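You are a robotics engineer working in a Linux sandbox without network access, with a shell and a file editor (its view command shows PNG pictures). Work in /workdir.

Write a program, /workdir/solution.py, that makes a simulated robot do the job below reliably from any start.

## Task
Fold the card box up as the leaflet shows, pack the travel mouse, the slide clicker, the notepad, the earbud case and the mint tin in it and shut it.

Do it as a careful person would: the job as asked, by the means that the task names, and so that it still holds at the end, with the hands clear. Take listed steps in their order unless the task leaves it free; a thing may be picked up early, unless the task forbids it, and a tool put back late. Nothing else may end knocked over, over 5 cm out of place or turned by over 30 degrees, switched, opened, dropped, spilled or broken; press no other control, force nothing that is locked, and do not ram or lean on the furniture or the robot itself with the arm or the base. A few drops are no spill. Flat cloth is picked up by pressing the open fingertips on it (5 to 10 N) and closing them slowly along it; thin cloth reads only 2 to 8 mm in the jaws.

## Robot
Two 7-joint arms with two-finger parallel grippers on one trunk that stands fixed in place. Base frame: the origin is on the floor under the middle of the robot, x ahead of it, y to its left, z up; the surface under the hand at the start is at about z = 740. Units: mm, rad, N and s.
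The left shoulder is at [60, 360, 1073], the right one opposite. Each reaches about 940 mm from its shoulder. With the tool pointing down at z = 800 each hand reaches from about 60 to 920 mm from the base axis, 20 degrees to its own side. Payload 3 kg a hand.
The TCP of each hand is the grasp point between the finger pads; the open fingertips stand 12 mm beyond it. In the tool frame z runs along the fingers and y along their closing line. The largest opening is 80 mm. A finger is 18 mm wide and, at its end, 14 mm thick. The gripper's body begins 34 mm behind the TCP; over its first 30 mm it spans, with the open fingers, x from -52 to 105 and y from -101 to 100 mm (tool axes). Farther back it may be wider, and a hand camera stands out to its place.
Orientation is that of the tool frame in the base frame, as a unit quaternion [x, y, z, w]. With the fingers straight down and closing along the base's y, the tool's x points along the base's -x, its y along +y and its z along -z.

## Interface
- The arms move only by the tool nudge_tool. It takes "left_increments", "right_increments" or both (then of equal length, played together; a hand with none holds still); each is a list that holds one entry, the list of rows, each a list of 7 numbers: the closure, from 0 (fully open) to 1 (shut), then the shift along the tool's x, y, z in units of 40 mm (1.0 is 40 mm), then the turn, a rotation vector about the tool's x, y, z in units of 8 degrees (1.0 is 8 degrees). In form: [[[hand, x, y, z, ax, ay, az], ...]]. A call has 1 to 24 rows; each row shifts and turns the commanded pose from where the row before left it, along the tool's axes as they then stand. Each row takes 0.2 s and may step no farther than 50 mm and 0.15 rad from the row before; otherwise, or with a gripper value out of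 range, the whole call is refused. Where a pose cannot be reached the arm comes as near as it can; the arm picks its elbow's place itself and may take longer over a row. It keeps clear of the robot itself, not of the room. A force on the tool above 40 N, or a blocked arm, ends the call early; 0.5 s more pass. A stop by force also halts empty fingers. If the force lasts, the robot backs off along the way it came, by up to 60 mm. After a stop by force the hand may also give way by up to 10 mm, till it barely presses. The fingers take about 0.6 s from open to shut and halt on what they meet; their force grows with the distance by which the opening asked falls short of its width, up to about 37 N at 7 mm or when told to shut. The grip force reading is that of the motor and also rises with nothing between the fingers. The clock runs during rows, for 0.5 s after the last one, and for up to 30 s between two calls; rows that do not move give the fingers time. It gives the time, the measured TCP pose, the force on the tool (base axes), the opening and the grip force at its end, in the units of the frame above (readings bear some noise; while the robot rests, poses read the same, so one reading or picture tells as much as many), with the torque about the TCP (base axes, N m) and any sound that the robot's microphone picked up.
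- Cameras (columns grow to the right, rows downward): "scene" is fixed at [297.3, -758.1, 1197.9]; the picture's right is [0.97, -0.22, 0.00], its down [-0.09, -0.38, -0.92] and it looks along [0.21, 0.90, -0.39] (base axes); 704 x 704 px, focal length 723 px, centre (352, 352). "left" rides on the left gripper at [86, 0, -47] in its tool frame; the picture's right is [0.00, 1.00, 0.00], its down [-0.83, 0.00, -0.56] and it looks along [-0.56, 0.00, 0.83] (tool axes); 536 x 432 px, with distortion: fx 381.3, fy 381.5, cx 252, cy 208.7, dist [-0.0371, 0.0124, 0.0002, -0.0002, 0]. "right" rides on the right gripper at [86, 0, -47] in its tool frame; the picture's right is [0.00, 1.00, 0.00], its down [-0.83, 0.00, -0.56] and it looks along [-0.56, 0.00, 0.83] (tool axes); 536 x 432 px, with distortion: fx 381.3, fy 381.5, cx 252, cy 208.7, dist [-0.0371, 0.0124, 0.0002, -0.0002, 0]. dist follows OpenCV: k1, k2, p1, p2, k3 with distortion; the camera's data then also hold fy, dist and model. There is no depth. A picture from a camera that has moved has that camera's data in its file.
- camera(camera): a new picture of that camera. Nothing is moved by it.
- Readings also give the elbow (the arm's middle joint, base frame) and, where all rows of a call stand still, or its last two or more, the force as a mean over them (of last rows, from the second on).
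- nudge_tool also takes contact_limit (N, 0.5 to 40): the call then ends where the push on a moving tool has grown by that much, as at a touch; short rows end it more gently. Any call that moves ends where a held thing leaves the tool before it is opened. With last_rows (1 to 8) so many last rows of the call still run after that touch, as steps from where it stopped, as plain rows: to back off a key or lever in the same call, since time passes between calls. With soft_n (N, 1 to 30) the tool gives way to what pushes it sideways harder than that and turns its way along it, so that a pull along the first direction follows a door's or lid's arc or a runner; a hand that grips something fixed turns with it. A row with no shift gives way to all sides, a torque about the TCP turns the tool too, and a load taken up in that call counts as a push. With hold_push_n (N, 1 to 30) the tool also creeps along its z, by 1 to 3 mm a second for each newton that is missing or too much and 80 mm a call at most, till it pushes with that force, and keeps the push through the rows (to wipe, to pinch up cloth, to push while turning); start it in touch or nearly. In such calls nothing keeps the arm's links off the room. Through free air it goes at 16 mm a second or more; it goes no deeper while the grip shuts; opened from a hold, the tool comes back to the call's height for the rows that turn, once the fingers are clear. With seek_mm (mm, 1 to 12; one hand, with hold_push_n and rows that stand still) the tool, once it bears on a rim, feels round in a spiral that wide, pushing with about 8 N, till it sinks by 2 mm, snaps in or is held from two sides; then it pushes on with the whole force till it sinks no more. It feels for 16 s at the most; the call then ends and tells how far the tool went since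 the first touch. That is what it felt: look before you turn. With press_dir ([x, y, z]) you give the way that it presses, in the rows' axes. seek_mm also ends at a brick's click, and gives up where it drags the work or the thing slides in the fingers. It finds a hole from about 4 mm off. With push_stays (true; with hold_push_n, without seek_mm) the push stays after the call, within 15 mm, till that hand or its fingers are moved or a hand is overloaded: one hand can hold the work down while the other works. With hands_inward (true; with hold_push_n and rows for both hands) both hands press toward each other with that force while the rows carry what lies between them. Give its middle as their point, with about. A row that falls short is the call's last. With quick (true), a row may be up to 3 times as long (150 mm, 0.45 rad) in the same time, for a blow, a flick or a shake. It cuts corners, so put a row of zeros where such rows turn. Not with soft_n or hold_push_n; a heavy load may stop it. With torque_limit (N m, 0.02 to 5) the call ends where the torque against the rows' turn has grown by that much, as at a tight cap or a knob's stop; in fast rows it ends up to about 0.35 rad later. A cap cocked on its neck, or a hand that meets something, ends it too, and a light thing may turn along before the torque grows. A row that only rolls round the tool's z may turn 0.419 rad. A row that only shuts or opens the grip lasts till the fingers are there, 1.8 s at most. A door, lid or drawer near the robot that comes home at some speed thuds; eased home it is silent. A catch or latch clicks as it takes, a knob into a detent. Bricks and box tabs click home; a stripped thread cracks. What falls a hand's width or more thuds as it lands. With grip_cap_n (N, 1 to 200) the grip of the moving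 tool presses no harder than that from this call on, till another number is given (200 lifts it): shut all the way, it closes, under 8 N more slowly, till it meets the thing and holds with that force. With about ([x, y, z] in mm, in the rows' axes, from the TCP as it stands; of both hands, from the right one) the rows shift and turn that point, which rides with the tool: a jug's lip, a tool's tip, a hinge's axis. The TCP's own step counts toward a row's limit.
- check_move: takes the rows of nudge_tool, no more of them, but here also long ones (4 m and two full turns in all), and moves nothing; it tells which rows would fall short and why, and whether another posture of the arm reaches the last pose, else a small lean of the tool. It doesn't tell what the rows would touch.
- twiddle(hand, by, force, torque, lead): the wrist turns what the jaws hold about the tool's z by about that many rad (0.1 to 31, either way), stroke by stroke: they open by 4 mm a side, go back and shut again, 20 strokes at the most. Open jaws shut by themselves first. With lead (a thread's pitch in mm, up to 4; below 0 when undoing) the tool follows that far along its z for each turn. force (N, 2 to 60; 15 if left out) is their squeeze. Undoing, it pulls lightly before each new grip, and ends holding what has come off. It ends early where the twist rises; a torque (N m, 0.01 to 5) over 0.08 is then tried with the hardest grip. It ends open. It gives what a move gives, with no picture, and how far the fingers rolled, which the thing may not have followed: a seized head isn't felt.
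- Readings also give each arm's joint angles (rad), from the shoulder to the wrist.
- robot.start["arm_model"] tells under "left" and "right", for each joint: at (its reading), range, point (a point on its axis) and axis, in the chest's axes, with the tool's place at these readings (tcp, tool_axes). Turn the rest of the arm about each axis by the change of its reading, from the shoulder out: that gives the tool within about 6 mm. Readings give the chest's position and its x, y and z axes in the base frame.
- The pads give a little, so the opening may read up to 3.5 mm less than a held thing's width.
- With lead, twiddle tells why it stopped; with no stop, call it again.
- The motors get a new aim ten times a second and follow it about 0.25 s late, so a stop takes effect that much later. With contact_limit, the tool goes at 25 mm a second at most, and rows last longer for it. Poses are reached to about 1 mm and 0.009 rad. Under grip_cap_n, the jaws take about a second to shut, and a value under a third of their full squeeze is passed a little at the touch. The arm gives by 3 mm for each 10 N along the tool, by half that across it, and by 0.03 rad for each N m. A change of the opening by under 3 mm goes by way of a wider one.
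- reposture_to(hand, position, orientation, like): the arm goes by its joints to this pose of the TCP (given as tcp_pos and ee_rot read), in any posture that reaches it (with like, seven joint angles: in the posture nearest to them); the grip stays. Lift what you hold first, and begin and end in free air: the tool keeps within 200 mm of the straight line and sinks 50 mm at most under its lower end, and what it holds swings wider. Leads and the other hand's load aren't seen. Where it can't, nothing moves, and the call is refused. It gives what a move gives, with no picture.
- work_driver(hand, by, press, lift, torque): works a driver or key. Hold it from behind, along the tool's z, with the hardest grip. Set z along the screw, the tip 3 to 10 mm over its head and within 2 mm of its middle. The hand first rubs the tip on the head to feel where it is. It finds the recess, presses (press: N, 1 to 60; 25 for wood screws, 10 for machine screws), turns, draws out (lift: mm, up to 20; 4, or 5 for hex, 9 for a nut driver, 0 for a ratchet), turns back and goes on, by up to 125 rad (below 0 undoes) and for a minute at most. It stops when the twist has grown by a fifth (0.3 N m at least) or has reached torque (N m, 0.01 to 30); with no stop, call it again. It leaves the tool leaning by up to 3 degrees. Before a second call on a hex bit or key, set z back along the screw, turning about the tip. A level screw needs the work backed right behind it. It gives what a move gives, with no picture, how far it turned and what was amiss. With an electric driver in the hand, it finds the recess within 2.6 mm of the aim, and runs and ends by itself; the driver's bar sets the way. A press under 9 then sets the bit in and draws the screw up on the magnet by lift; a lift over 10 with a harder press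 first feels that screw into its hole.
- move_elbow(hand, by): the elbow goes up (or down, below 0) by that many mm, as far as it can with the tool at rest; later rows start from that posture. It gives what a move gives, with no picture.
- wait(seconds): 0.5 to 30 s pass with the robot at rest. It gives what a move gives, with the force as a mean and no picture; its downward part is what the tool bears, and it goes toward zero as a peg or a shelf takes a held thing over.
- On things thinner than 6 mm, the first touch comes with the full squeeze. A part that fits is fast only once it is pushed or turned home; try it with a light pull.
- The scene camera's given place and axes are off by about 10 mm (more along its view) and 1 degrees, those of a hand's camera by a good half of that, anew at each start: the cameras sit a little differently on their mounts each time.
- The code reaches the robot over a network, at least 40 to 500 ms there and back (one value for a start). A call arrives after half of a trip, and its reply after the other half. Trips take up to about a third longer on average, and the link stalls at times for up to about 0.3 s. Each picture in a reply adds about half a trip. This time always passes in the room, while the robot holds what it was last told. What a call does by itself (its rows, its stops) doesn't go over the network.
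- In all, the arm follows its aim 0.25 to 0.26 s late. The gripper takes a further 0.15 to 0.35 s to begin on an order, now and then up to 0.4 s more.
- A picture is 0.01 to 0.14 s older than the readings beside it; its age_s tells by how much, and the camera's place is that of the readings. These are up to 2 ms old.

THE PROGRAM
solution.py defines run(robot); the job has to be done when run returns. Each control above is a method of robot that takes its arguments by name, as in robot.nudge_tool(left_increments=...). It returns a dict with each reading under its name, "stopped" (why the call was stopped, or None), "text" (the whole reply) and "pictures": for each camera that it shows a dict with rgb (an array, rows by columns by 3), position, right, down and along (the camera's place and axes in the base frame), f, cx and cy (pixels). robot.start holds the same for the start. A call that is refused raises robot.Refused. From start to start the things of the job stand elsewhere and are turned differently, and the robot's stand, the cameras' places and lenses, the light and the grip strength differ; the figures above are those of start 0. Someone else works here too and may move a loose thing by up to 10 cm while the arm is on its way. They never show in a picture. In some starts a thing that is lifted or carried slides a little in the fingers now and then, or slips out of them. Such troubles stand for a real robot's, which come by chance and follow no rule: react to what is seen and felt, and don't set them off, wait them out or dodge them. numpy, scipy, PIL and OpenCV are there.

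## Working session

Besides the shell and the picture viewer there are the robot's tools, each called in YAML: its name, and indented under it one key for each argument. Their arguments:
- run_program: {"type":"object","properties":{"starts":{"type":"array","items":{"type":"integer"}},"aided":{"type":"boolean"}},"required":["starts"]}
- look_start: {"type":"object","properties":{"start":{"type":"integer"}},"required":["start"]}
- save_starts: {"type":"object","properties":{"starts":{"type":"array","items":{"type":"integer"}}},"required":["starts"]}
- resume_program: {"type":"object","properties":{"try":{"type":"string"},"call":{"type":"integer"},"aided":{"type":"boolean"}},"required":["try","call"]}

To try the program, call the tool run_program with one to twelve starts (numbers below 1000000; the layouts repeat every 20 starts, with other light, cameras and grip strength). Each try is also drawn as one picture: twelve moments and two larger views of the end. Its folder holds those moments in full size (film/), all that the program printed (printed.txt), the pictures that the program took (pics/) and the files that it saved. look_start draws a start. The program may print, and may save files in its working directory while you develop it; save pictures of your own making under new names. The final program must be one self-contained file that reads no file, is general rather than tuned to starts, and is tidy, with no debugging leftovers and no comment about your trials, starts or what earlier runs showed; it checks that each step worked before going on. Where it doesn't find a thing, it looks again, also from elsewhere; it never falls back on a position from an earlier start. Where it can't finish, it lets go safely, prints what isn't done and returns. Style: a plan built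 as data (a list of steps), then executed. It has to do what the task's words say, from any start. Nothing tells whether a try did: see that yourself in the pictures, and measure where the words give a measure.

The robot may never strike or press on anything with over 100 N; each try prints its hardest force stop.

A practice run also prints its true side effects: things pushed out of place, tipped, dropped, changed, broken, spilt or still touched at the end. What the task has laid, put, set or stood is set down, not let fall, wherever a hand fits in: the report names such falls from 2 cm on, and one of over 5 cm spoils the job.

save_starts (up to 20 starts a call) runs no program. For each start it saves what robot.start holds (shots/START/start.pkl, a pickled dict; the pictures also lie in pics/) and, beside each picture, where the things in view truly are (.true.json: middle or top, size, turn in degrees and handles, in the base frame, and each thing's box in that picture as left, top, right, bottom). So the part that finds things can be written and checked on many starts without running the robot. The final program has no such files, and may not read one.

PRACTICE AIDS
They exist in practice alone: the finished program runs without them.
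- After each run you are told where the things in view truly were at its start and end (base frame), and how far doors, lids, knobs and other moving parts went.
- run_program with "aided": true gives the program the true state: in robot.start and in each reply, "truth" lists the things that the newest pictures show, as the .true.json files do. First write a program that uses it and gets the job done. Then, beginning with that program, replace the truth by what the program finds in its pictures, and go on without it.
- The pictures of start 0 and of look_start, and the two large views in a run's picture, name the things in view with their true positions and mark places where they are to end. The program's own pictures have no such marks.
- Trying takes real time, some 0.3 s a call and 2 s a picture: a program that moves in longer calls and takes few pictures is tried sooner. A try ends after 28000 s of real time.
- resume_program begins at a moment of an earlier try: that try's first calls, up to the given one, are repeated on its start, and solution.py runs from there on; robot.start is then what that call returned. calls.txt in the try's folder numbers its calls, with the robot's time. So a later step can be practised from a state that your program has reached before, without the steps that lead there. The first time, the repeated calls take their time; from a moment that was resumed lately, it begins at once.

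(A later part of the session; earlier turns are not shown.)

```bash
cd /workdir && cat src/e_pack.py
```

```text
# ---------------------------------------------------------------- packing

GRIP_HEIGHT = 19.5              # of the TCP over what the thing rests on
CARRY_HEIGHT = 84.0             # over the table: the thing just clears the walls
ROOM = 8.0                      # more clearance than this is no better
INSIDE = np.array([(90, 200, 16), (-90, 200, 16), (-90, -70, 16), (90, -70, 16)])      # within the shut lid's wings and flap


def best_of(options, count=1):
    """The best few options; each begins with its merit."""
    return sorted(options, key=lambda option: -option[0])[:count]


def aloft(job, pose):
    return Pose(vec(*pose.p[:2], job.table + CARRY_HEIGHT), pose.R)


def footprint(solid):
    """Points round the thing, level with its top."""
    face = solid.faces(solid.frame.point(1e4 * UP))[0]
    return solid.frame.point(resample(face, 5)[0] * (1, 1, 0) + solid.extent[2] * UP)


def surroundings(job, name):
    """Points on all that the hand must keep clear of when it handles this thing."""
    points = [footprint(solid) for other, solid in job.things.items() if other != name]
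    points += [footprint(roll) - UP * depth for roll in job.rolls for depth in range(0, 151, 25)]
    points.append(job.leaflet.point([LEAFLET * (u, v, u) for u, v in product(np.linspace(0, 1, 18), np.linspace(-0.5, 0.5, 24))]))
    for frame, face in zip(job.box.parts(job.box.state)[1:], job.box.faces(job.box.frame.point(25 * UP))[1:]):
        edge = frame.point(resample(face, 6)[0])
        points.append(np.c_[edge[:, :2], np.minimum(edge[:, 2], job.table + 44)])
    return np.concatenate(points)


def clearance(points, pose, blocks):
    """The least distance from the points to blocks at this pose; below 0 where they overlap."""
    local = Frame(pose.p, pose.R).local(points[np.linalg.norm(points[:, :2] - pose.p[:2], axis=1) < 140])
    beyond = np.abs(local[:, None] - blocks.mean(1)) - (blocks[:, 1] - blocks[:, 0]) / 2
    distances = np.linalg.norm(np.maximum(beyond, 0), axis=2) + np.minimum(beyond.max(2), 0)
    return min(distances.min(initial=np.inf), 2 * ROOM)


def hand_room(arm, points, pose):
    return clearance(points, pose, hand_blocks(pose.gap)) if abs(arm.twist(pose)) < 152 else -np.inf


def thing_room(points, solid, frame):
    """The clearance round the thing if it lay at this frame."""
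    x, y, _ = solid.extent / 2 - 0.15 * solid.radii
    return clearance(points, Pose(frame.origin, frame.axes), np.array([((-x, -y, -20), (x, y, 70))]))


def best_grasp(arm, points, solid, frame):
    """The clearance of the best grasp on the thing at this frame, and that grasp."""
    width, length, _ = solid.extent
    options = []
    for heading, along, spare in product(range(90, 450, 90 if width == length else 180), (0, -0.1, 0.1), (20, 10)):
        axes = downward(heading)
        pose = frame.pose(axes[:, 0] * along * length + UP * GRIP_HEIGHT, axes, min(width + spare, OPEN))
        room = hand_room(arm, points, pose)
        options.append((min(room, ROOM) - 15 * abs(along) + spare / 10 - abs(arm.twist(pose)) / 200, room, pose))
    return best_of(options)[0][1:]


def best_drag(job, name):
    """Where to set the fingertips on a thing's top, and how to move them, to bring it to the freest place."""
    arm, solid, points = job.right, job.things[name], surroundings(job, name)
    frame, moves, tops = solid.frame, [], []
    for distance, bearing in product((25, 45, 65, 90, 120), range(0, 360, 20)):
        move = distance * vec(cosd(bearing), sind(bearing))
        path = [Frame(frame.origin + move * share, frame.axes) for share in (0.2, 0.4, 0.6, 0.8, 1)]
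        passage = min(thing_room(points, solid, on_way) for on_way in path)
        if passage > min(thing_room(points, solid, frame), 0) - 2 and job.edge.local(path[-1].origin)[0] > 50:
            room = best_grasp(arm, points, solid, path[-1])[0]
            moves.append((min(room, 1.5 * ROOM) + min(passage, ROOM) - distance / 30, move))
    for (x, y), heading, lean in product(((0, 0), (0, -0.15), (0, 0.15), (0, -0.3), (0, 0.3), (-0.22, 0), (0.22, 0)),
                                         range(0, 360, 15), (DRAG_LEAN, -DRAG_LEAN, -22, 30)):
        top = frame.pose(solid.extent * (x, y, 1) + EDGE_TIP * UP, downward(heading) @ rot(EY, lean), 0)
        room, cost = hand_room(arm, points, top), 20 * np.hypot(x, y) + abs(lean) / 5 + abs(arm.twist(top)) / 100
        if room > 0:
            tops.append((min(room, ROOM) - cost, cost, top))
    options = []
    for (merit, move), (_, cost, top) in product(best_of(moves, 8), best_of(tops, 40)):
        room = min(hand_room(arm, points, top._replace(p=top.p + move * share)) for share in (0, 0.3, 0.6, 1))
        if room > 0:
            options.append((merit + min(room, ROOM) - cost, top, move))
    if not options:
        raise Hitch(f'the hand cannot get at the {name}')
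    return best_of(options)[0][1:]


def draw_clear(job, name):
    """Slide a thing that the jaws cannot get round to a freer place."""
    arm, solid = job.right, job.things[name]
    top, move = best_drag(job, name)
    arm.travel(top._replace(p=top.p + 15 * UP))
    if not arm.shift(-20 * UP, step=2, contact_limit=3):
        raise Hitch(f'the fingertips have not met the {name}')
    arm.press(6, 3)
    arm.shift(move, step=8, rest=1)
    arm.shift(50 * UP)
    solid.state[:2] += move[:2]


def see_thing(job, name, view):
    """Find the thing in this view, at or near the place where it was; tell whether it is there."""
    solid = job.things[name]
    before = solid.state.copy()
    for widely in (False, True):
        if widely and solid.spot([view], [before], 120, job.is_free) < 0.6:
            break
        solid.state[3] = job.table + CARD * job.is_in_box(solid.frame.origin)
        if solid.settle(view) > 0.6:
            return True
        solid.state = before.copy()
    solid.state = before
    return False


def pick_up(job, name):
    """Hover over the thing, make sure of its place, grip it and lift it; returns the grasp in the thing's frame."""
    arm, solid = job.right, job.things[name]
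    for _ in range(6):
        room, grasp = best_grasp(arm, surroundings(job, name), solid, solid.frame)
        if room < 3 - 3 * job.is_in_box(grasp.p):
            draw_clear(job, name)
            continue
        planned = solid.frame
        arm.travel(aloft(job, grasp)._replace(gap=grasp.gap))
        if not see_thing(job, name, job.view(arm)):
            job.see_things(name)
        elif np.abs(planned.local(solid.frame.point(solid.points)) - solid.points).max() < 6:
            break
    else:
        raise Hitch(f'the {name} was not within the grasp')
    hold = planned.local_pose(grasp)
    grasp = solid.frame.pose(*hold[:2], grasp.gap)
    arm.go(grasp._replace(p=grasp.p + 35 * UP), rest=1)
    if arm.go(grasp, step=5, contact_limit=5) and arm.pos[2] > grasp.p[2] + 3:
        raise Hitch(f'the hand has met something on its way to the {name}')
    arm.grip(0, grip_cap_n=20)
    check_grip(job, name)
    arm.go(aloft(job, arm.aim), step=15)
    check_grip(job, name)
    return hold


def check_grip(job, name):
    if not -7 < job.right.gap - THINGS[name].extent[0] < 3:
        job.things[name].state[:2] = job.right.pos[:2]
        raise Hitch(f'the {name} is not in the jaws')


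def best_spot(job, name, hold, place, heading, push):
    """The hand's pose that sets the thing down at or near its place in the box, with the most room to spare."""
    solid, points, options = job.things[name], surroundings(job, name), []
    bounds = np.concatenate([points, job.box.frame.point(resample(INSIDE, 6)[0])])
    for flip, x, y in product((0, 180), range(-9, 10, 3), range(-9, 10, 3)):
        frame = Frame(*job.box.frame.pose(vec(*place, CARD) + (x, y, 0), downward(heading + flip) @ hold.R.T)[:2])
        pose = frame.pose(*hold[:2], solid.extent[0] + 5)
        pushed = Frame(frame.origin + job.box.frame.axes @ vec(*push) * 0.8, frame.axes)
        room = min(hand_room(job.right, points, pose) + 3, thing_room(bounds, solid, frame), thing_room(bounds, solid, pushed), ROOM - 2)
        options.append((room - np.hypot(x, y) / 5 - abs(job.right.twist(pose) - job.right.twist(job.right.aim)) / 200, pose))
    return best_of(options)[0][1]


def carry_low(job, name, goal):
    """Take the held thing to a pose at the same height, turning it where there is room; else go over the top."""
    arm, points = job.right, surroundings(job, name)
    start = arm.aim
    h0, h1 = arm.heading(start), arm.heading(goal)
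    for window in ((0, 0.8), (0.35, 0.8), (0.6, 0.8)):
        way = [Pose(start.p + (goal.p - start.p) * u, downward(np.interp(u, window, (h0, h1)))) for u in np.linspace(0, 1, 21)[1:]]
        rooms = [clearance(points, pose, hand_blocks(arm.gap)) for pose in (start, *way)]
        if min(rooms) >= min(rooms[0] - 1, ROOM):
            arm.go(*way)
            return
    arm.travel(goal)


def lower(arm, pose):
    """Lower the held thing till it bears; tell whether the hand came down to about this pose."""
    if not arm.go(Pose(pose.p + 18 * UP, pose.R), step=6, contact_limit=5):
        arm.go(Pose(pose.p - 4 * UP, pose.R), step=3, contact_limit=3)
    return arm.pos[2] < pose.p[2] + 14


def leave(arm, gap):
    arm.grip(gap, rest=1, grip_cap_n=200)
    arm.shift(65 * UP, step=15)


def look_into_box(job):
    view = job.see_box(arm=job.right)
    return [name for name in job.things if job.is_in_box(job.things[name].frame.origin) and see_thing(job, name, view)]


def push_along(job, name, goal):
    """Push a thing over the floor of the box to this place, with the fingertips."""
    arm, solid, frame = job.right, job.things[name], job.box.frame
    start = frame.local(solid.frame.origin)
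    axis = np.argmax(np.abs(goal - start[:2]))
    way = np.eye(3)[axis] * np.sign(goal[axis] - start[axis])
    behind = start + way * (np.min((frame.local(footprint(solid)) - start) @ way) - FINGER) + UP * GRIP_HEIGHT
    points = surroundings(job, name)
    poses = [frame.pose(behind - 6 * way + aside * np.cross(UP, way), downward(90 * axis), 6) for aside in (0, -4, 4, -8, 8)]
    pose = max(poses, key=lambda pose: min(hand_room(arm, points, pose), 4))
    arm.travel(pose._replace(p=pose.p + 45 * UP))
    if arm.go(pose, step=5, contact_limit=4):
        raise Hitch(f'the fingertips do not fit in beside the {name}')
    arm.shift(frame.axes @ way * (6 + abs(goal[axis] - start[axis])), step=4, contact_limit=6)
    arm.shift(-4 * frame.axes @ way)
    arm.shift(65 * UP, step=15)
    solid.state[:2] = frame.point(start + way * abs(goal[axis] - start[axis]))[:2]


def pack(job, name, place, heading, push=(0, 0)):
    """Set a thing down at a place in the box, with the hand at that heading, and push it on to make room for the next."""
    arm = job.right
    job.park(job.left)
    job.see_things(name)
    hold = pick_up(job, name)
    solid = job.things[name]
    origin = solid.frame.pose(*hold[:2], solid.extent[0] + 10)
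    pose = best_spot(job, name, hold, place, heading, push)
    carry_low(job, name, aloft(job, pose))
    check_grip(job, name)
    if not lower(arm, pose):
        arm.go(aloft(job, pose), step=15)
        carry_low(job, name, aloft(job, origin))
        lower(arm, origin)
        leave(arm, origin.gap)
        raise Hitch(f'the {name} does not go down into its place')
    check_grip(job, name)
    leave(arm, pose.gap)
    turned = pose.R @ hold.R.T
    solid.state[:] = *(pose.p - turned @ hold.p)[:2], np.degrees(np.arctan2(turned[1, 0], turned[0, 0])), job.table + CARD
    if name not in look_into_box(job):
        raise Hitch(f'the {name} is not seen in the box')
    if np.abs(job.box.frame.local(solid.frame.origin)[:2] - place).max() > 14:
        raise Hitch(f'the {name} is not in its place')
    if any(push):
        push_along(job, name, np.add(place, push))
        if name not in look_into_box(job):
            raise Hitch(f'the {name} is not seen in the box')
    X, Y, _ = job.box.frame.local(footprint(solid)).T
    if np.abs(X).max() > INSIDE[0, 0] or Y.min() < INSIDE[2, 1]:
        raise Hitch(f'the {name} lies in the way of the lid')
    job.packed.append(name)
```

```bash
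cd /workdir && cat src/f_plan.py && cat src/c_job.py
```

```text
# ---------------------------------------------------------------- the plan

# A step is done when its action has run and its panel, if it names one, is seen folded beyond the least angle.
Step = namedtuple('Step', 'title action arguments panel least', defaults=((), None, None))
LID, FRONT, WALL_TOP = (245,), (-165,), (-78.5, 52.5, 24)       # where a hand holds the box down
TRIES = 7

PLAN = [
    Step('look over the table', survey),
    Step('raise the near side', lift_near_side, (), 'near side', 30),
    Step('set the near side square', set_square, ('near side', 'right', LID), 'near side', 79),
    Step('raise the far side', lift_far_side, (), 'far side', 30),
    Step('set the far side square', set_square, ('far side', 'left', FRONT), 'far side', 79),
    Step('turn the far back ear in', turn_ear, ('far back ear', 'left', FRONT), 'far back ear', 70),
    Step('turn the far front ear in', turn_ear, ('far front ear', 'right', LID), 'far front ear', 70),
    Step('turn the near front ear in', turn_ear, ('near front ear', 'right', LID), 'near front ear', 70),
    Step('turn the near back ear in', turn_ear, ('near back ear', 'left', FRONT), 'near back ear', 70),
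    Step('raise the front wall', lift_front, (), 'front wall', 30),
    Step('roll the inner wall in', roll_front, (), 'front wall', 82),
    Step('raise the far wing', lift_lid_flap, ('far wing',), 'far wing', 30),
    Step('set the far wing square', set_square, ('far wing', 'left', WALL_TOP), 'far wing', 88),
    Step('raise the near wing', lift_lid_flap, ('near wing',), 'near wing', 30),
    Step('set the near wing square', set_square, ('near wing', 'left', WALL_TOP), 'near wing', 88),
    Step('raise the flap of the lid', lift_lid_flap, ('lid flap',), 'lid flap', 30),
    Step('raise the back wall', lift_back, (), 'back wall', 25),
    Step('pack the travel mouse', pack, ('travel mouse', (-35, -16), 90, (-22, 0))),
    Step('pack the slide clicker', pack, ('slide clicker', (-22, 56), 0, (-9, 0))),
    Step('pack the notepad', pack, ('notepad', (57, 0), 0, (0, 49))),
    Step('pack the earbud case', pack, ('earbud case', (55, -19), 0)),
    Step('pack the mint tin', pack, ('mint tin', (-1, -11), 0)),
    Step('shut the lid', shut_lid, (), 'lid', 74),
    Step('press the lid and the front home', press_shut, (), 'lid', 85),
]


def clear_hands(job):
    """Set down whatever a hand holds, open it and take it away."""
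    for arm in (job.right, job.left):
        arm.sync()
        if arm.aim.gap == 0 and arm.gap > 1.2:
            with suppress(Hitch):
                arm.shift(UP * min(job.table + GRIP_HEIGHT - 4 - arm.pos[2], 0), step=4, contact_limit=4)
            with suppress(Hitch):
                arm.grip(min(arm.gap + (8 if arm.gap > 20 else 30), OPEN), rest=1, grip_cap_n=200)
    for arm in (job.right, job.left):
        if arm.pos[2] < HIGH - 20:
            with suppress(Hitch):
                arm.shift(-arm.aim.R[:, 2] * 50, step=10)
    for arm in (job.right, job.left):
        with suppress(Hitch):
            job.park(arm)


def attempt(job, step):
    """Carry out a step and check it; raises Hitch if it has not worked."""
    step.action(job, *step.arguments)
    if step.panel:
        job.see_box(step.panel)
        if job.box[step.panel] < step.least:
            raise Hitch(f'the {step.panel} stands at only {job.box[step.panel]:.0f} degrees')


def step_after_hitch(job, index):
    """Let go, see how things stand, and tell with which step to go on."""
    clear_hands(job)
    step = PLAN[index]
    if index == 0:
        return index
    job.see_box(step.panel)
    for k, other in enumerate(PLAN[:index + 1]):
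        if step.panel and other.panel == step.panel and job.box[step.panel] < other.least:
            return k
    return index + (step.panel is not None)


def execute(job, index=0):
    """Work through the plan; returns the steps that are not done."""
    hitches, failed = [0] * len(PLAN), False
    while index < len(PLAN) and hitches[index] < TRIES:
        try:
            if failed:
                index, failed = step_after_hitch(job, index), False
            else:
                job.hitches = hitches[index]
                attempt(job, PLAN[index])
                index += 1
        except Exception as hitch:
            print(f'{PLAN[index].title}: {hitch}')
            hitches[index] += 1
            failed = True
    return PLAN[index:]


def run(robot):
    job = Job(robot)
    undone = execute(job)
    clear_hands(job)
    print('Not done: ' + '; '.join(step.title for step in undone) if undone else 'The box is packed and shut.')


# ---------------------------------------------------------------- the job

Thing = namedtuple('Thing', 'colour extent radii')      # it is gripped across its first extent
THINGS = {
    'travel mouse': Thing('blue', (54, 89, 28), (25, 36, 14)),
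    'slide clicker': Thing('black', (32, 100, 18), (5, 5, 5)),
    'notepad': Thing('yellow', (50, 50, 20), (1, 1, 1)),
    'earbud case': Thing('white', (44, 56, 22), (8, 8, 8)),
    'mint tin': Thing('green', (60, 42, 19), (4, 4, 4)),
}
ROLL = (52, 52, 164), (26, 26, 2)
STAGES = {                      # folds that move together, and the angles at which they may be found
    ('front wall', 'wall top', 'inner wall'): [(0, 0, 0), (0, 10, 35), (50, 11, 33), (66, 23, 93), (90, 90, 90)],
    ('back wall', 'lid', 'lid flap'): [(0, 0, 50), (42, 0, 50), (52, 54, 25), (52, 52, 48), (90, 80, 90), (90, 90, 90)],
}
OVERHEAD = (vec(-25, 0, 370), 0, 30), (vec(0, 120, 400), -90, 20), (vec(-40, 40, 470), 0, 30)     # views of the box
FROM_BEHIND = vec(20, 300, 250), -90, -20
PARKED = {'left': vec(420, 520, 1010), 'right': vec(400, -270, 1020)}


class Job:
    """The arms, and what is known of the table and of all that is on it."""

    def __init__(self, robot):
        self.rig = Rig(robot)
        self.left, self.right = self.rig.left, self.rig.right
        self.lenses = {'left': Lens(), 'right': Lens()}
        self.table = 740.0
        self.box = self.edge = self.leaflet = None
        self.things, self.rolls, self.packed = {}, [], []
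        self.blank_views, self.blank_place = [], None
        self.hitches = 0                # in the present step

    def other(self, arm):
        return self.left if arm is self.right else self.right

    def park(self, arm):
        parked = Pose(PARKED[arm.side], downward(0), OPEN)
        if np.linalg.norm(arm.pos - parked.p) > 20:
            try:
                arm.travel(parked)
            except OutOfReach:                          # the other arm is in the way
                arm.shift(vec(10, 70 * arm.sign, 20))
                arm.travel(parked)

    def view(self, arm):
        hand, other_hand = (Pose(a.pos, a.ori, a.gap) for a in (arm, self.other(arm)))
        return View(arm.picture(), self.lenses[arm.side], hand, other_hand)

    def view_from(self, arm, eye, heading=0, tilt=34):
        """A view from `eye`, or from as near to it as the arm comes."""
        with suppress(OutOfReach):
            arm.travel(viewpoint(eye, heading, tilt)._replace(gap=OPEN))
        return self.view(arm)

    def view_down(self, eye):
        """The right hand's view down from `eye`; beyond easy reach, a slanting view from nearer by."""
        out = self.right.shoulder[0] + np.sqrt(max(560 ** 2 - (eye[1] - self.right.shoulder[1]) ** 2, 300 ** 2))
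        beyond = max(eye[0] - out, 0)
        return self.view_from(self.right, eye - beyond * EX, 0, 34 - np.degrees(np.arctan2(beyond, eye[2] - self.table)))

    def fit_box(self, view, panel=None):
        """Fit the box to a view, with the fold of the named panel left open; tell whether it was found."""
        box = self.box
        folds = next((group for group in STAGES if panel in group[:2]), (panel,) * bool(panel))
        angles = [FOLD[name] for name in folds]
        spread = np.r_[15, 15, 5, 0, np.full(len(FOLD), 2.0)]
        believed = box.state.copy()
        for widely in (False, True):
            start = box.search(view, 150, np.arange(-40, 41, 4.0), 5.0)[0][1] if widely else believed
            fits = []
            for k, stage in enumerate([believed[angles]] + STAGES.get(folds, [0, 50, 88] * len(folds))):
                box.state = start.copy()
                box.state[angles] = stage
                spread[angles] = 2 if panel == 'lid' and min(stage) > 85 else 25       # a shut lid has no outline of its own
                fit = box.fit([view], spread)
                if fit.share > 0.7 and np.all(fit.doubt[:3] < (1, 1, 0.5)):
                    fits.append((fit.share + 0.03 * (k == 0), box.state))
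            box.state = max(fits, key=lambda pair: pair[0], default=(0, believed.copy()))[1]
            if fits:
                if box['front wall'] > 82:              # it stands so only when the inner wall has locked it
                    box['wall top'] = box['inner wall'] = 90
                return True
        return False

    def see_box(self, panel=None, arm=None):
        """Look at the box and measure a panel's fold, if need be from several places; returns the view."""
        arm, ear = arm or self.left, 'ear' in (panel or '').split()
        self.park(self.other(arm))
        middle = self.box.frame.point([0, 60, 0])
        for offset, heading, tilt in OVERHEAD:
            if arm is self.right:
                offset = offset * (1, -1, 1) - 50 * EY
            view = self.view_from(arm, middle + offset, heading * arm.sign, tilt)
            if self.fit_box(view, None if ear else panel):
                if ear:
                    self.box[panel] = self.box.ear_angle(view, panel)
                elif panel == 'lid' and self.box[panel] > 68:        # its last degrees show only in a low view
                    self.box[panel] = self.box.lid_angle(self.view_from(arm, middle + FROM_BEHIND[0], *FROM_BEHIND[1:]))
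                return view
        raise Hitch('the box is not where or as it should be')

    def is_in_box(self, place):
        return bool(np.all(np.abs(self.box.frame.local(place)[:2]) < (92, 78)))

    def loose_things(self):
        return {name: solid for name, solid in self.things.items() if name not in self.packed}

    def is_free(self, place):
        """Whether a thing could lie at this place: on the table, and not in a roll or on the leaflet."""
        depth, along, _ = self.leaflet.local(vec(*place))
        return (self.edge.local(vec(*place))[0] > 0 and (depth < 0 or abs(along) > LEAFLET[1] / 2)
                and all(np.linalg.norm(place - roll.state[:2]) > 38 for roll in self.rolls))

    def see_things(self, wanted=None):
        """Find the things that are still to be packed, or at least a wanted one; a doubtful find is looked at from above."""
        best = {name: 0.4 for name in THINGS if name not in self.packed}
        eyes = [self.edge.point(place) for place in ((200, -150, 400), (200, -330, 400), (310, -230, 380), (110, -230, 380),
                                                     (370, -100, 380), (200, -30, 460))]
        if wanted:
            eyes = [self.things[wanted].frame.origin + 380 * UP, *eyes, self.box.frame.point(380 * UP)]
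        while eyes and min(best.values()) < 0.8:
            eye = eyes.pop(0)
            view = self.view_down(eye)
            for name in best:
                solid = Solid(*THINGS[name], self.table)
                share = solid.spot([view], [eye], 270, self.is_free)
                if share > best[name] + 0.03:
                    best[name] = share
                    if share > 0.7:
                        self.things.setdefault(name, solid).state = solid.state
                    if share < 0.8 and np.linalg.norm(solid.state[:2] - eye[:2]) > 50:
                        eyes.insert(0, solid.frame.origin + 380 * UP)
        missing = [name for name in best if best[name] <= 0.7 and wanted in (name, None)]
        if missing:
            raise Hitch('not found: ' + ', '.join(missing))

    def free_from(self):
        """The y beyond which no loose thing lies."""
        return max((solid.frame.point(solid.points)[:, 1].max() for solid in self.loose_things().values()), default=0.0)

    def station(self, out, clear, least_x=0.0):
        """A place for the box (x, y, yaw): that far from the table's edge, and `clear` beyond the loose things."""
        x, y, _ = self.edge.point([out, self.free_from() + clear, 0])
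        return vec(max(x, least_x), y, np.degrees(np.arctan2(self.edge.axes[1, 0], self.edge.axes[0, 0])))

    def is_at(self, station, within=6.0):
        return np.all(np.abs(self.box.state[:3] - station) < (within, 3 * within, 3))


def find_rolls(job):
    """The rolls that stand in a row beside the things; the black one, which shows poorly, is between the others."""
    blue, black, green = (Solid(colour, *ROLL, job.table) for colour in ('blue', 'black', 'green'))
    tiles = [job.edge.point([out, y, 0]) for out in range(60, 400, 80) for y in range(-540, -190, 80)]
    for y in (-330, -430, -240):
        view = job.view_from(job.right, job.edge.point([200, y, 460]))
        found = [roll for roll in (blue, green) if roll.spot([view], tiles, 42) > 0.5]
        if len(found) == 2:
            black.state = (blue.state + green.state) / 2
            return [blue, black, green]
    return found


def survey(job):
    """Find the table's edge, the blank, the leaflet and the rolls, and learn how the cameras sit."""
    right_view = job.view_from(job.right, vec(440, -170, 1200))
    for eye in (vec(440, 250, 1200), vec(520, 150, 1250), vec(420, 380, 1200)):
        left_view = job.view_from(job.left, eye)
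        job.box = Box(eye[0] + 50, eye[1] - 50, job.table)
        merit, job.box.state = job.box.search(left_view, 250, np.arange(-60, 61, 4.0), 5.0)[0]
        if merit > 1.0:
            break
    else:
        raise Hitch('the blank was not found')
    job.park(job.right)
    middle = job.box.frame.point([0, 60, 0])
    left_views = [job.view_from(job.left, middle + offset, heading, tilt) for offset, heading, tilt in (
        (vec(-20, -90, 320), 65, 15), (vec(-150, 30, 250), 0, 5), (vec(0, 130, 320), -90, 15))]
    job.park(job.left)
    right_views = [job.view_from(job.right, middle + offset, heading, tilt) for offset, heading, tilt in (
        (vec(70, -220, 270), 160, 10), (vec(0, -260, 300), 90, 12), (vec(0, -420, 270), 90, 0), (vec(-130, -200, 270), 15, 5))]
    job.blank_views = [left_view, *left_views, *right_views, right_view]
    spread = np.r_[20, 20, 5, 4, np.zeros(len(FOLD))]
    if job.box.fit(job.blank_views, spread, (30, 20, 12, 8, 5, 4, 3, 3), calibrate=True).share < 0.75:
        raise Hitch('the blank was not made out')
    job.table, job.blank_place = job.box.state[3], job.box.state[:3].copy()
    job.edge = find_table_edge([left_view, right_view], job.table)
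    job.leaflet = find_leaflet([left_view, right_view, *left_views], job.table, job.edge.origin[0] + 270)
    job.rolls = find_rolls(job)
    job.see_things()
```

```bash
cd /workdir && cat src/a_base.py
```

```text
"""Fold the card box as its leaflet shows, pack five things in it and shut it.

Lengths are in mm and angles in degrees. The box frame has its origin on the table under the
middle of the box's floor, with Y toward the lid and X away from the robot.
"""
import re
from collections import namedtuple
from contextlib import contextmanager, suppress
from itertools import product

import cv2
import numpy as np
from scipy.spatial.transform import Rotation

EX, EY, UP = np.eye(3)
TIP = 12.2                      # the fingertips stand this far beyond the TCP
FINGER = 8.5                    # half of a fingertip's width
CARD = 3.0
OPEN = 80.0
LOW = 830.0                     # a hand at this height clears the walls of the box
HIGH = 945.0                    # and at this one the rolls and the half-open lid
LENS = np.array([86.0, 0.0, -47.0])
DRAG_LEAN = 14.0                # fingertips that drag something lean so far, since flat ones judder
EDGE_TIP = 13.9                 # their lowest edge is then this far under the TCP

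Pose = namedtuple('Pose', 'p R gap', defaults=(None,))


class Hitch(Exception):
    """A step has not gone as planned."""


class OutOfReach(Hitch):
    """An arm has fallen short of a pose."""


# ---------------------------------------------------------------- geometry

def sind(a):
    return np.sin(np.radians(a))


def cosd(a):
    return np.cos(np.radians(a))


def vec(x, y, z=0.0):
    return np.array([x, y, z], float)


def unit(v):
    return np.asarray(v, float) / np.linalg.norm(v)


def wrap(angle, period=360.0):
    return (angle + period / 2) % period - period / 2


def rot(axis, angle):
    return Rotation.from_rotvec(unit(axis) * np.radians(angle)).as_matrix()


def rotvec(R):
    return Rotation.from_matrix(R).as_rotvec()


def from_rotvec(v):
    return Rotation.from_rotvec(v).as_matrix()


def tool(along, camera_side):
    """Tool axes with the fingers pointing `along` and the camera toward `camera_side`."""
    z = unit(along)
    x = unit(camera_side - z * (camera_side @ z))
    return np.column_stack([x, np.cross(z, x), z])


def downward(heading):
    """Fingers straight down; at heading 0 the camera is toward -x, at 90 toward -y."""
    return rot(UP, heading) @ tool(-UP, -EX)


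def viewpoint(eye, heading, tilt):
    """The pose that puts the hand's camera at `eye`; at a tilt of 34 it looks straight down."""
    R = downward(heading) @ rot(EY, tilt)
    return Pose(eye - R @ LENS, R)


def hand_blocks(gap):
    """Blocks that enclose the fingers, the gripper, its camera and the wrist: low and high corners in the tool frame."""
    half = gap / 2
    return np.array([((-9, half, -10), (9, half + 18, TIP)), ((-9, -half - 18, -10), (9, -half, TIP)),
                     ((-11, -half - 27, -34), (11, half + 27, -10)), ((-32, -102, -105), (32, 102, -34)),
                     ((-52, -30, -125), (108, 30, -34)), ((-46, -46, -260), (46, 46, -105))])


class Frame:
    """A place and three axes in the base frame."""

    def __init__(self, origin, axes):
        self.origin, self.axes = origin, axes

    def point(self, p):
        return self.origin + np.asarray(p, float) @ self.axes.T

    def local(self, p):
        return (p - self.origin) @ self.axes

    def pose(self, p, R, gap=None):
        return Pose(self.point(p), self.axes @ R, gap)

    def local_pose(self, pose):
        return Pose(self.local(pose.p), self.axes.T @ pose.R)

    def tipped(self, axis, pivot, angle):
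        Q = rot(axis, angle)
        return Frame(self.point(pivot - Q @ pivot), self.axes @ Q)


# ---------------------------------------------------------------- arms

class Rig:
    """The robot and its newest readings."""

    def __init__(self, robot):
        self.robot, self.last, self.sounds = robot, robot.start, []
        self.left, self.right = Arm(self, 'left'), Arm(self, 'right')

    def call(self, control, **arguments):
        try:
            reply = getattr(self.robot, control)(**arguments)
        except self.robot.Refused as refusal:
            raise Hitch(f'{control} was refused: {refusal}') from None
        self.last = {**self.last, **reply}
        self.sounds += re.findall(r'heard: (.*)', reply['text'])
        return reply

    def wait(self, seconds):
        self.call('wait', seconds=seconds)

    def play(self, ways, step=45.0, turn=8.0, rest=0, resumes=4, **options):
        """Take each arm through its poses, all in time; tell whether a touch ended the move."""
        tracks = {arm: [] for arm in ways}
        for poses in zip(*ways.values()):
            starts = [track[-1] if track else arm.aim for arm, track in tracks.items()]
            spins = [rotvec(a.R.T @ b.R) for a, b in zip(starts, poses)]
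            count = int(np.ceil(max(max(1, np.linalg.norm(b.p - a.p) / step, np.degrees(np.linalg.norm(spin)) / turn)
                                    for a, b, spin in zip(starts, poses, spins))))
            for track, a, b, spin in zip(tracks.values(), starts, poses, spins):
                track += [Pose(a.p + (b.p - a.p) * u, a.R @ from_rotvec(spin * u), a.gap if b.gap is None else b.gap)
                          for u in np.arange(1, count + 1) / count]
        for track in tracks.values():
            track += [track[-1]] * rest
        for first in range(0, len(track), 24):
            parts = {arm: track[first:first + 24] for arm, track in tracks.items()}
            reply = self.call('nudge_tool', **options,
                              **{arm.side + '_increments': [arm.rows(part)] for arm, part in parts.items()})
            for arm, part in parts.items():
                arm.aim = part[-1]
            stopped, short = reply['stopped'], re.search(r'out of reach.*?row (\d+)', reply['text'])
            if not stopped and not short:
                continue
            idle = {arm: arm.aim for arm in (self.left, self.right) if arm not in ways and stopped}
            for arm in (*ways, *idle):
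                arm.sync()
            if stopped and 'left the tool' not in stopped and not any(f'{arm.side} hand' in stopped for arm in idle):
                if 'contact_limit' in options:
                    return True
                raise Hitch(stopped)
            row = first + int((re.search(r'row (\d+)', stopped) if stopped else short).group(1))
            if not resumes or row >= len(track) and not stopped:
                if max(np.linalg.norm(arm.pos - track[-1].p) for arm, track in tracks.items()) > 4:
                    raise OutOfReach('a pose is out of reach')
                return False
            for arm, aim in idle.items():           # a stop takes the push off a hand that holds the work down
                if np.linalg.norm(aim.p - arm.pos) > 3:
                    self.play({arm: [aim]}, 2.5, resumes=resumes - 1)
            remainder = {arm: track[min(row, len(track) - 1):] for arm, track in tracks.items()}
            return self.play(remainder, step, turn, 0, resumes - 1, **options)
        return False


class Arm:
    """One arm: its readings, the pose it was last given, and its moves."""

    def __init__(self, rig, side):
        self.rig, self.side = rig, side
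        self.sign = 1 if side == 'left' else -1
        self.shoulder = vec(60, 360 * self.sign)
        self.aim = Pose(self.pos, self.ori, OPEN)

    def reading(self, name):
        return np.array(self.rig.last[f'{self.side}_{name}'], float)

    pos = property(lambda self: self.reading('tcp_pos'))
    ori = property(lambda self: Rotation.from_quat(self.reading('ee_rot')).as_matrix())
    gap = property(lambda self: float(self.reading('finger_gap')))
    force = property(lambda self: self.reading('ft_force'))

    def sync(self):
        self.aim = Pose(self.pos, self.ori, self.aim.gap)

    def rows(self, track):
        rows, a = [], self.aim
        for b in track:
            row = [1 - b.gap / OPEN, *(a.R.T @ (b.p - a.p) / 40), *(np.degrees(rotvec(a.R.T @ b.R)) / 8)]
            rows.append([float(v) for v in row])
            a = b
        return rows

    def go(self, *way, **options):
        return self.rig.play({self: way}, **options)

    def shift(self, by, **options):
        return self.go(Pose(self.aim.p + by, self.aim.R), **options)

    def grip(self, gap, **options):
        self.go(self.aim._replace(gap=gap), **options)

    def middle_heading(self, place):
        """The heading at which the wrist is in the middle of its range; it turns about 160 either way."""
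        reach = place - self.shoulder
        return np.degrees(np.arctan2(reach[1], reach[0])) - 45 * self.sign

    def twist(self, pose):
        """How far the wrist is turned from the middle of its range at this pose."""
        x, y, _ = pose.R.T @ (unit((pose.p - self.shoulder) * (1, 1, 0)) - UP)
        return wrap(np.degrees(np.arctan2(-y, -x)) + 45 * self.sign)

    def heading(self, pose):
        """The hand's heading, counted the way round that the wrist can turn."""
        heading = np.degrees(np.arctan2(-pose.R[0, 1] - pose.R[1, 0], pose.R[1, 1] - pose.R[0, 0]))
        near = self.middle_heading(pose.p) + self.twist(pose)
        return near + wrap(heading - near)

    def route(self, goal, height):
        """Up to `height`, across, and down to the goal."""
        here = self.aim
        start = vec(*here.p[:2], max(here.p[2], height))
        end = vec(*goal.p[:2], max(goal.p[2], height))
        h0, h1 = self.heading(here), self.heading(goal)
        lean0, lean1 = rotvec(downward(h0).T @ here.R), rotvec(downward(h1).T @ goal.R)
        way = [Pose(start, here.R)] if start[2] - here.p[2] > 3 else []
        way += [Pose(start + (end - start) * u, downward(h0 + (h1 - h0) * u) @ from_rotvec(lean0 + (lean1 - lean0) * u), goal.gap)
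                for u in np.linspace(0, 1, int(abs(h1 - h0) / 30) + 2)[1:]]
        return way + [goal] * bool(end[2] - goal.p[2] > 1)

    def travel(self, goal, height=HIGH):
        self.sync()
        if goal.p[2] > HIGH and abs(self.reading('joint angles')[4]) > 2.2:         # the wrist has flipped over
            with suppress(OutOfReach):
                self.shift(UP * max(LOW + 50 - self.pos[2], 0), resumes=0)
            self.reposture(goal)
        self.go(*self.route(goal, height))
        self.sync()
        if goal.p[2] > HIGH and np.any(np.abs(self.reading('joint angles')[[2, 4]]) > (0.25, 1.5)):
            self.reposture(goal)

    def reposture(self, pose, swung=False):
        """Go to a pose with the elbow, which wanders as the hand turns, over the line from the shoulder to the hand.

        With the elbow `swung` inward instead, the hand can come nearer to the shoulder.
        """
        x, y, _ = pose.p - self.shoulder
        like = np.array([-self.sign * np.arctan2(y, x), 0.2, 0, 2.1, 0, 0.9, np.radians(self.sign * self.twist(pose) - 45)])
        like += swung * np.array([-1.3, -0.7, 1.4, 0.3, 0.5, 0.2, -0.4])
        with suppress(Hitch):
            self.rig.call('reposture_to', hand=self.side, position=pose.p.tolist(),
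                          orientation=Rotation.from_matrix(pose.R).as_quat().tolist(), like=like.tolist())
        self.sync()

    def press(self, force, depth):
        """Push down with about that force, going no more than `depth` lower."""
        floor = self.aim.p[2] - depth
        while (missing := force - np.linalg.norm(self.force)) > 2 and self.aim.p[2] > floor:
            self.shift(-UP * np.clip(missing / 4.5, 1, 5), step=2, rest=3)

    def picture(self):
        return self.rig.call('camera', camera=self.side)['pictures'][self.side]
```

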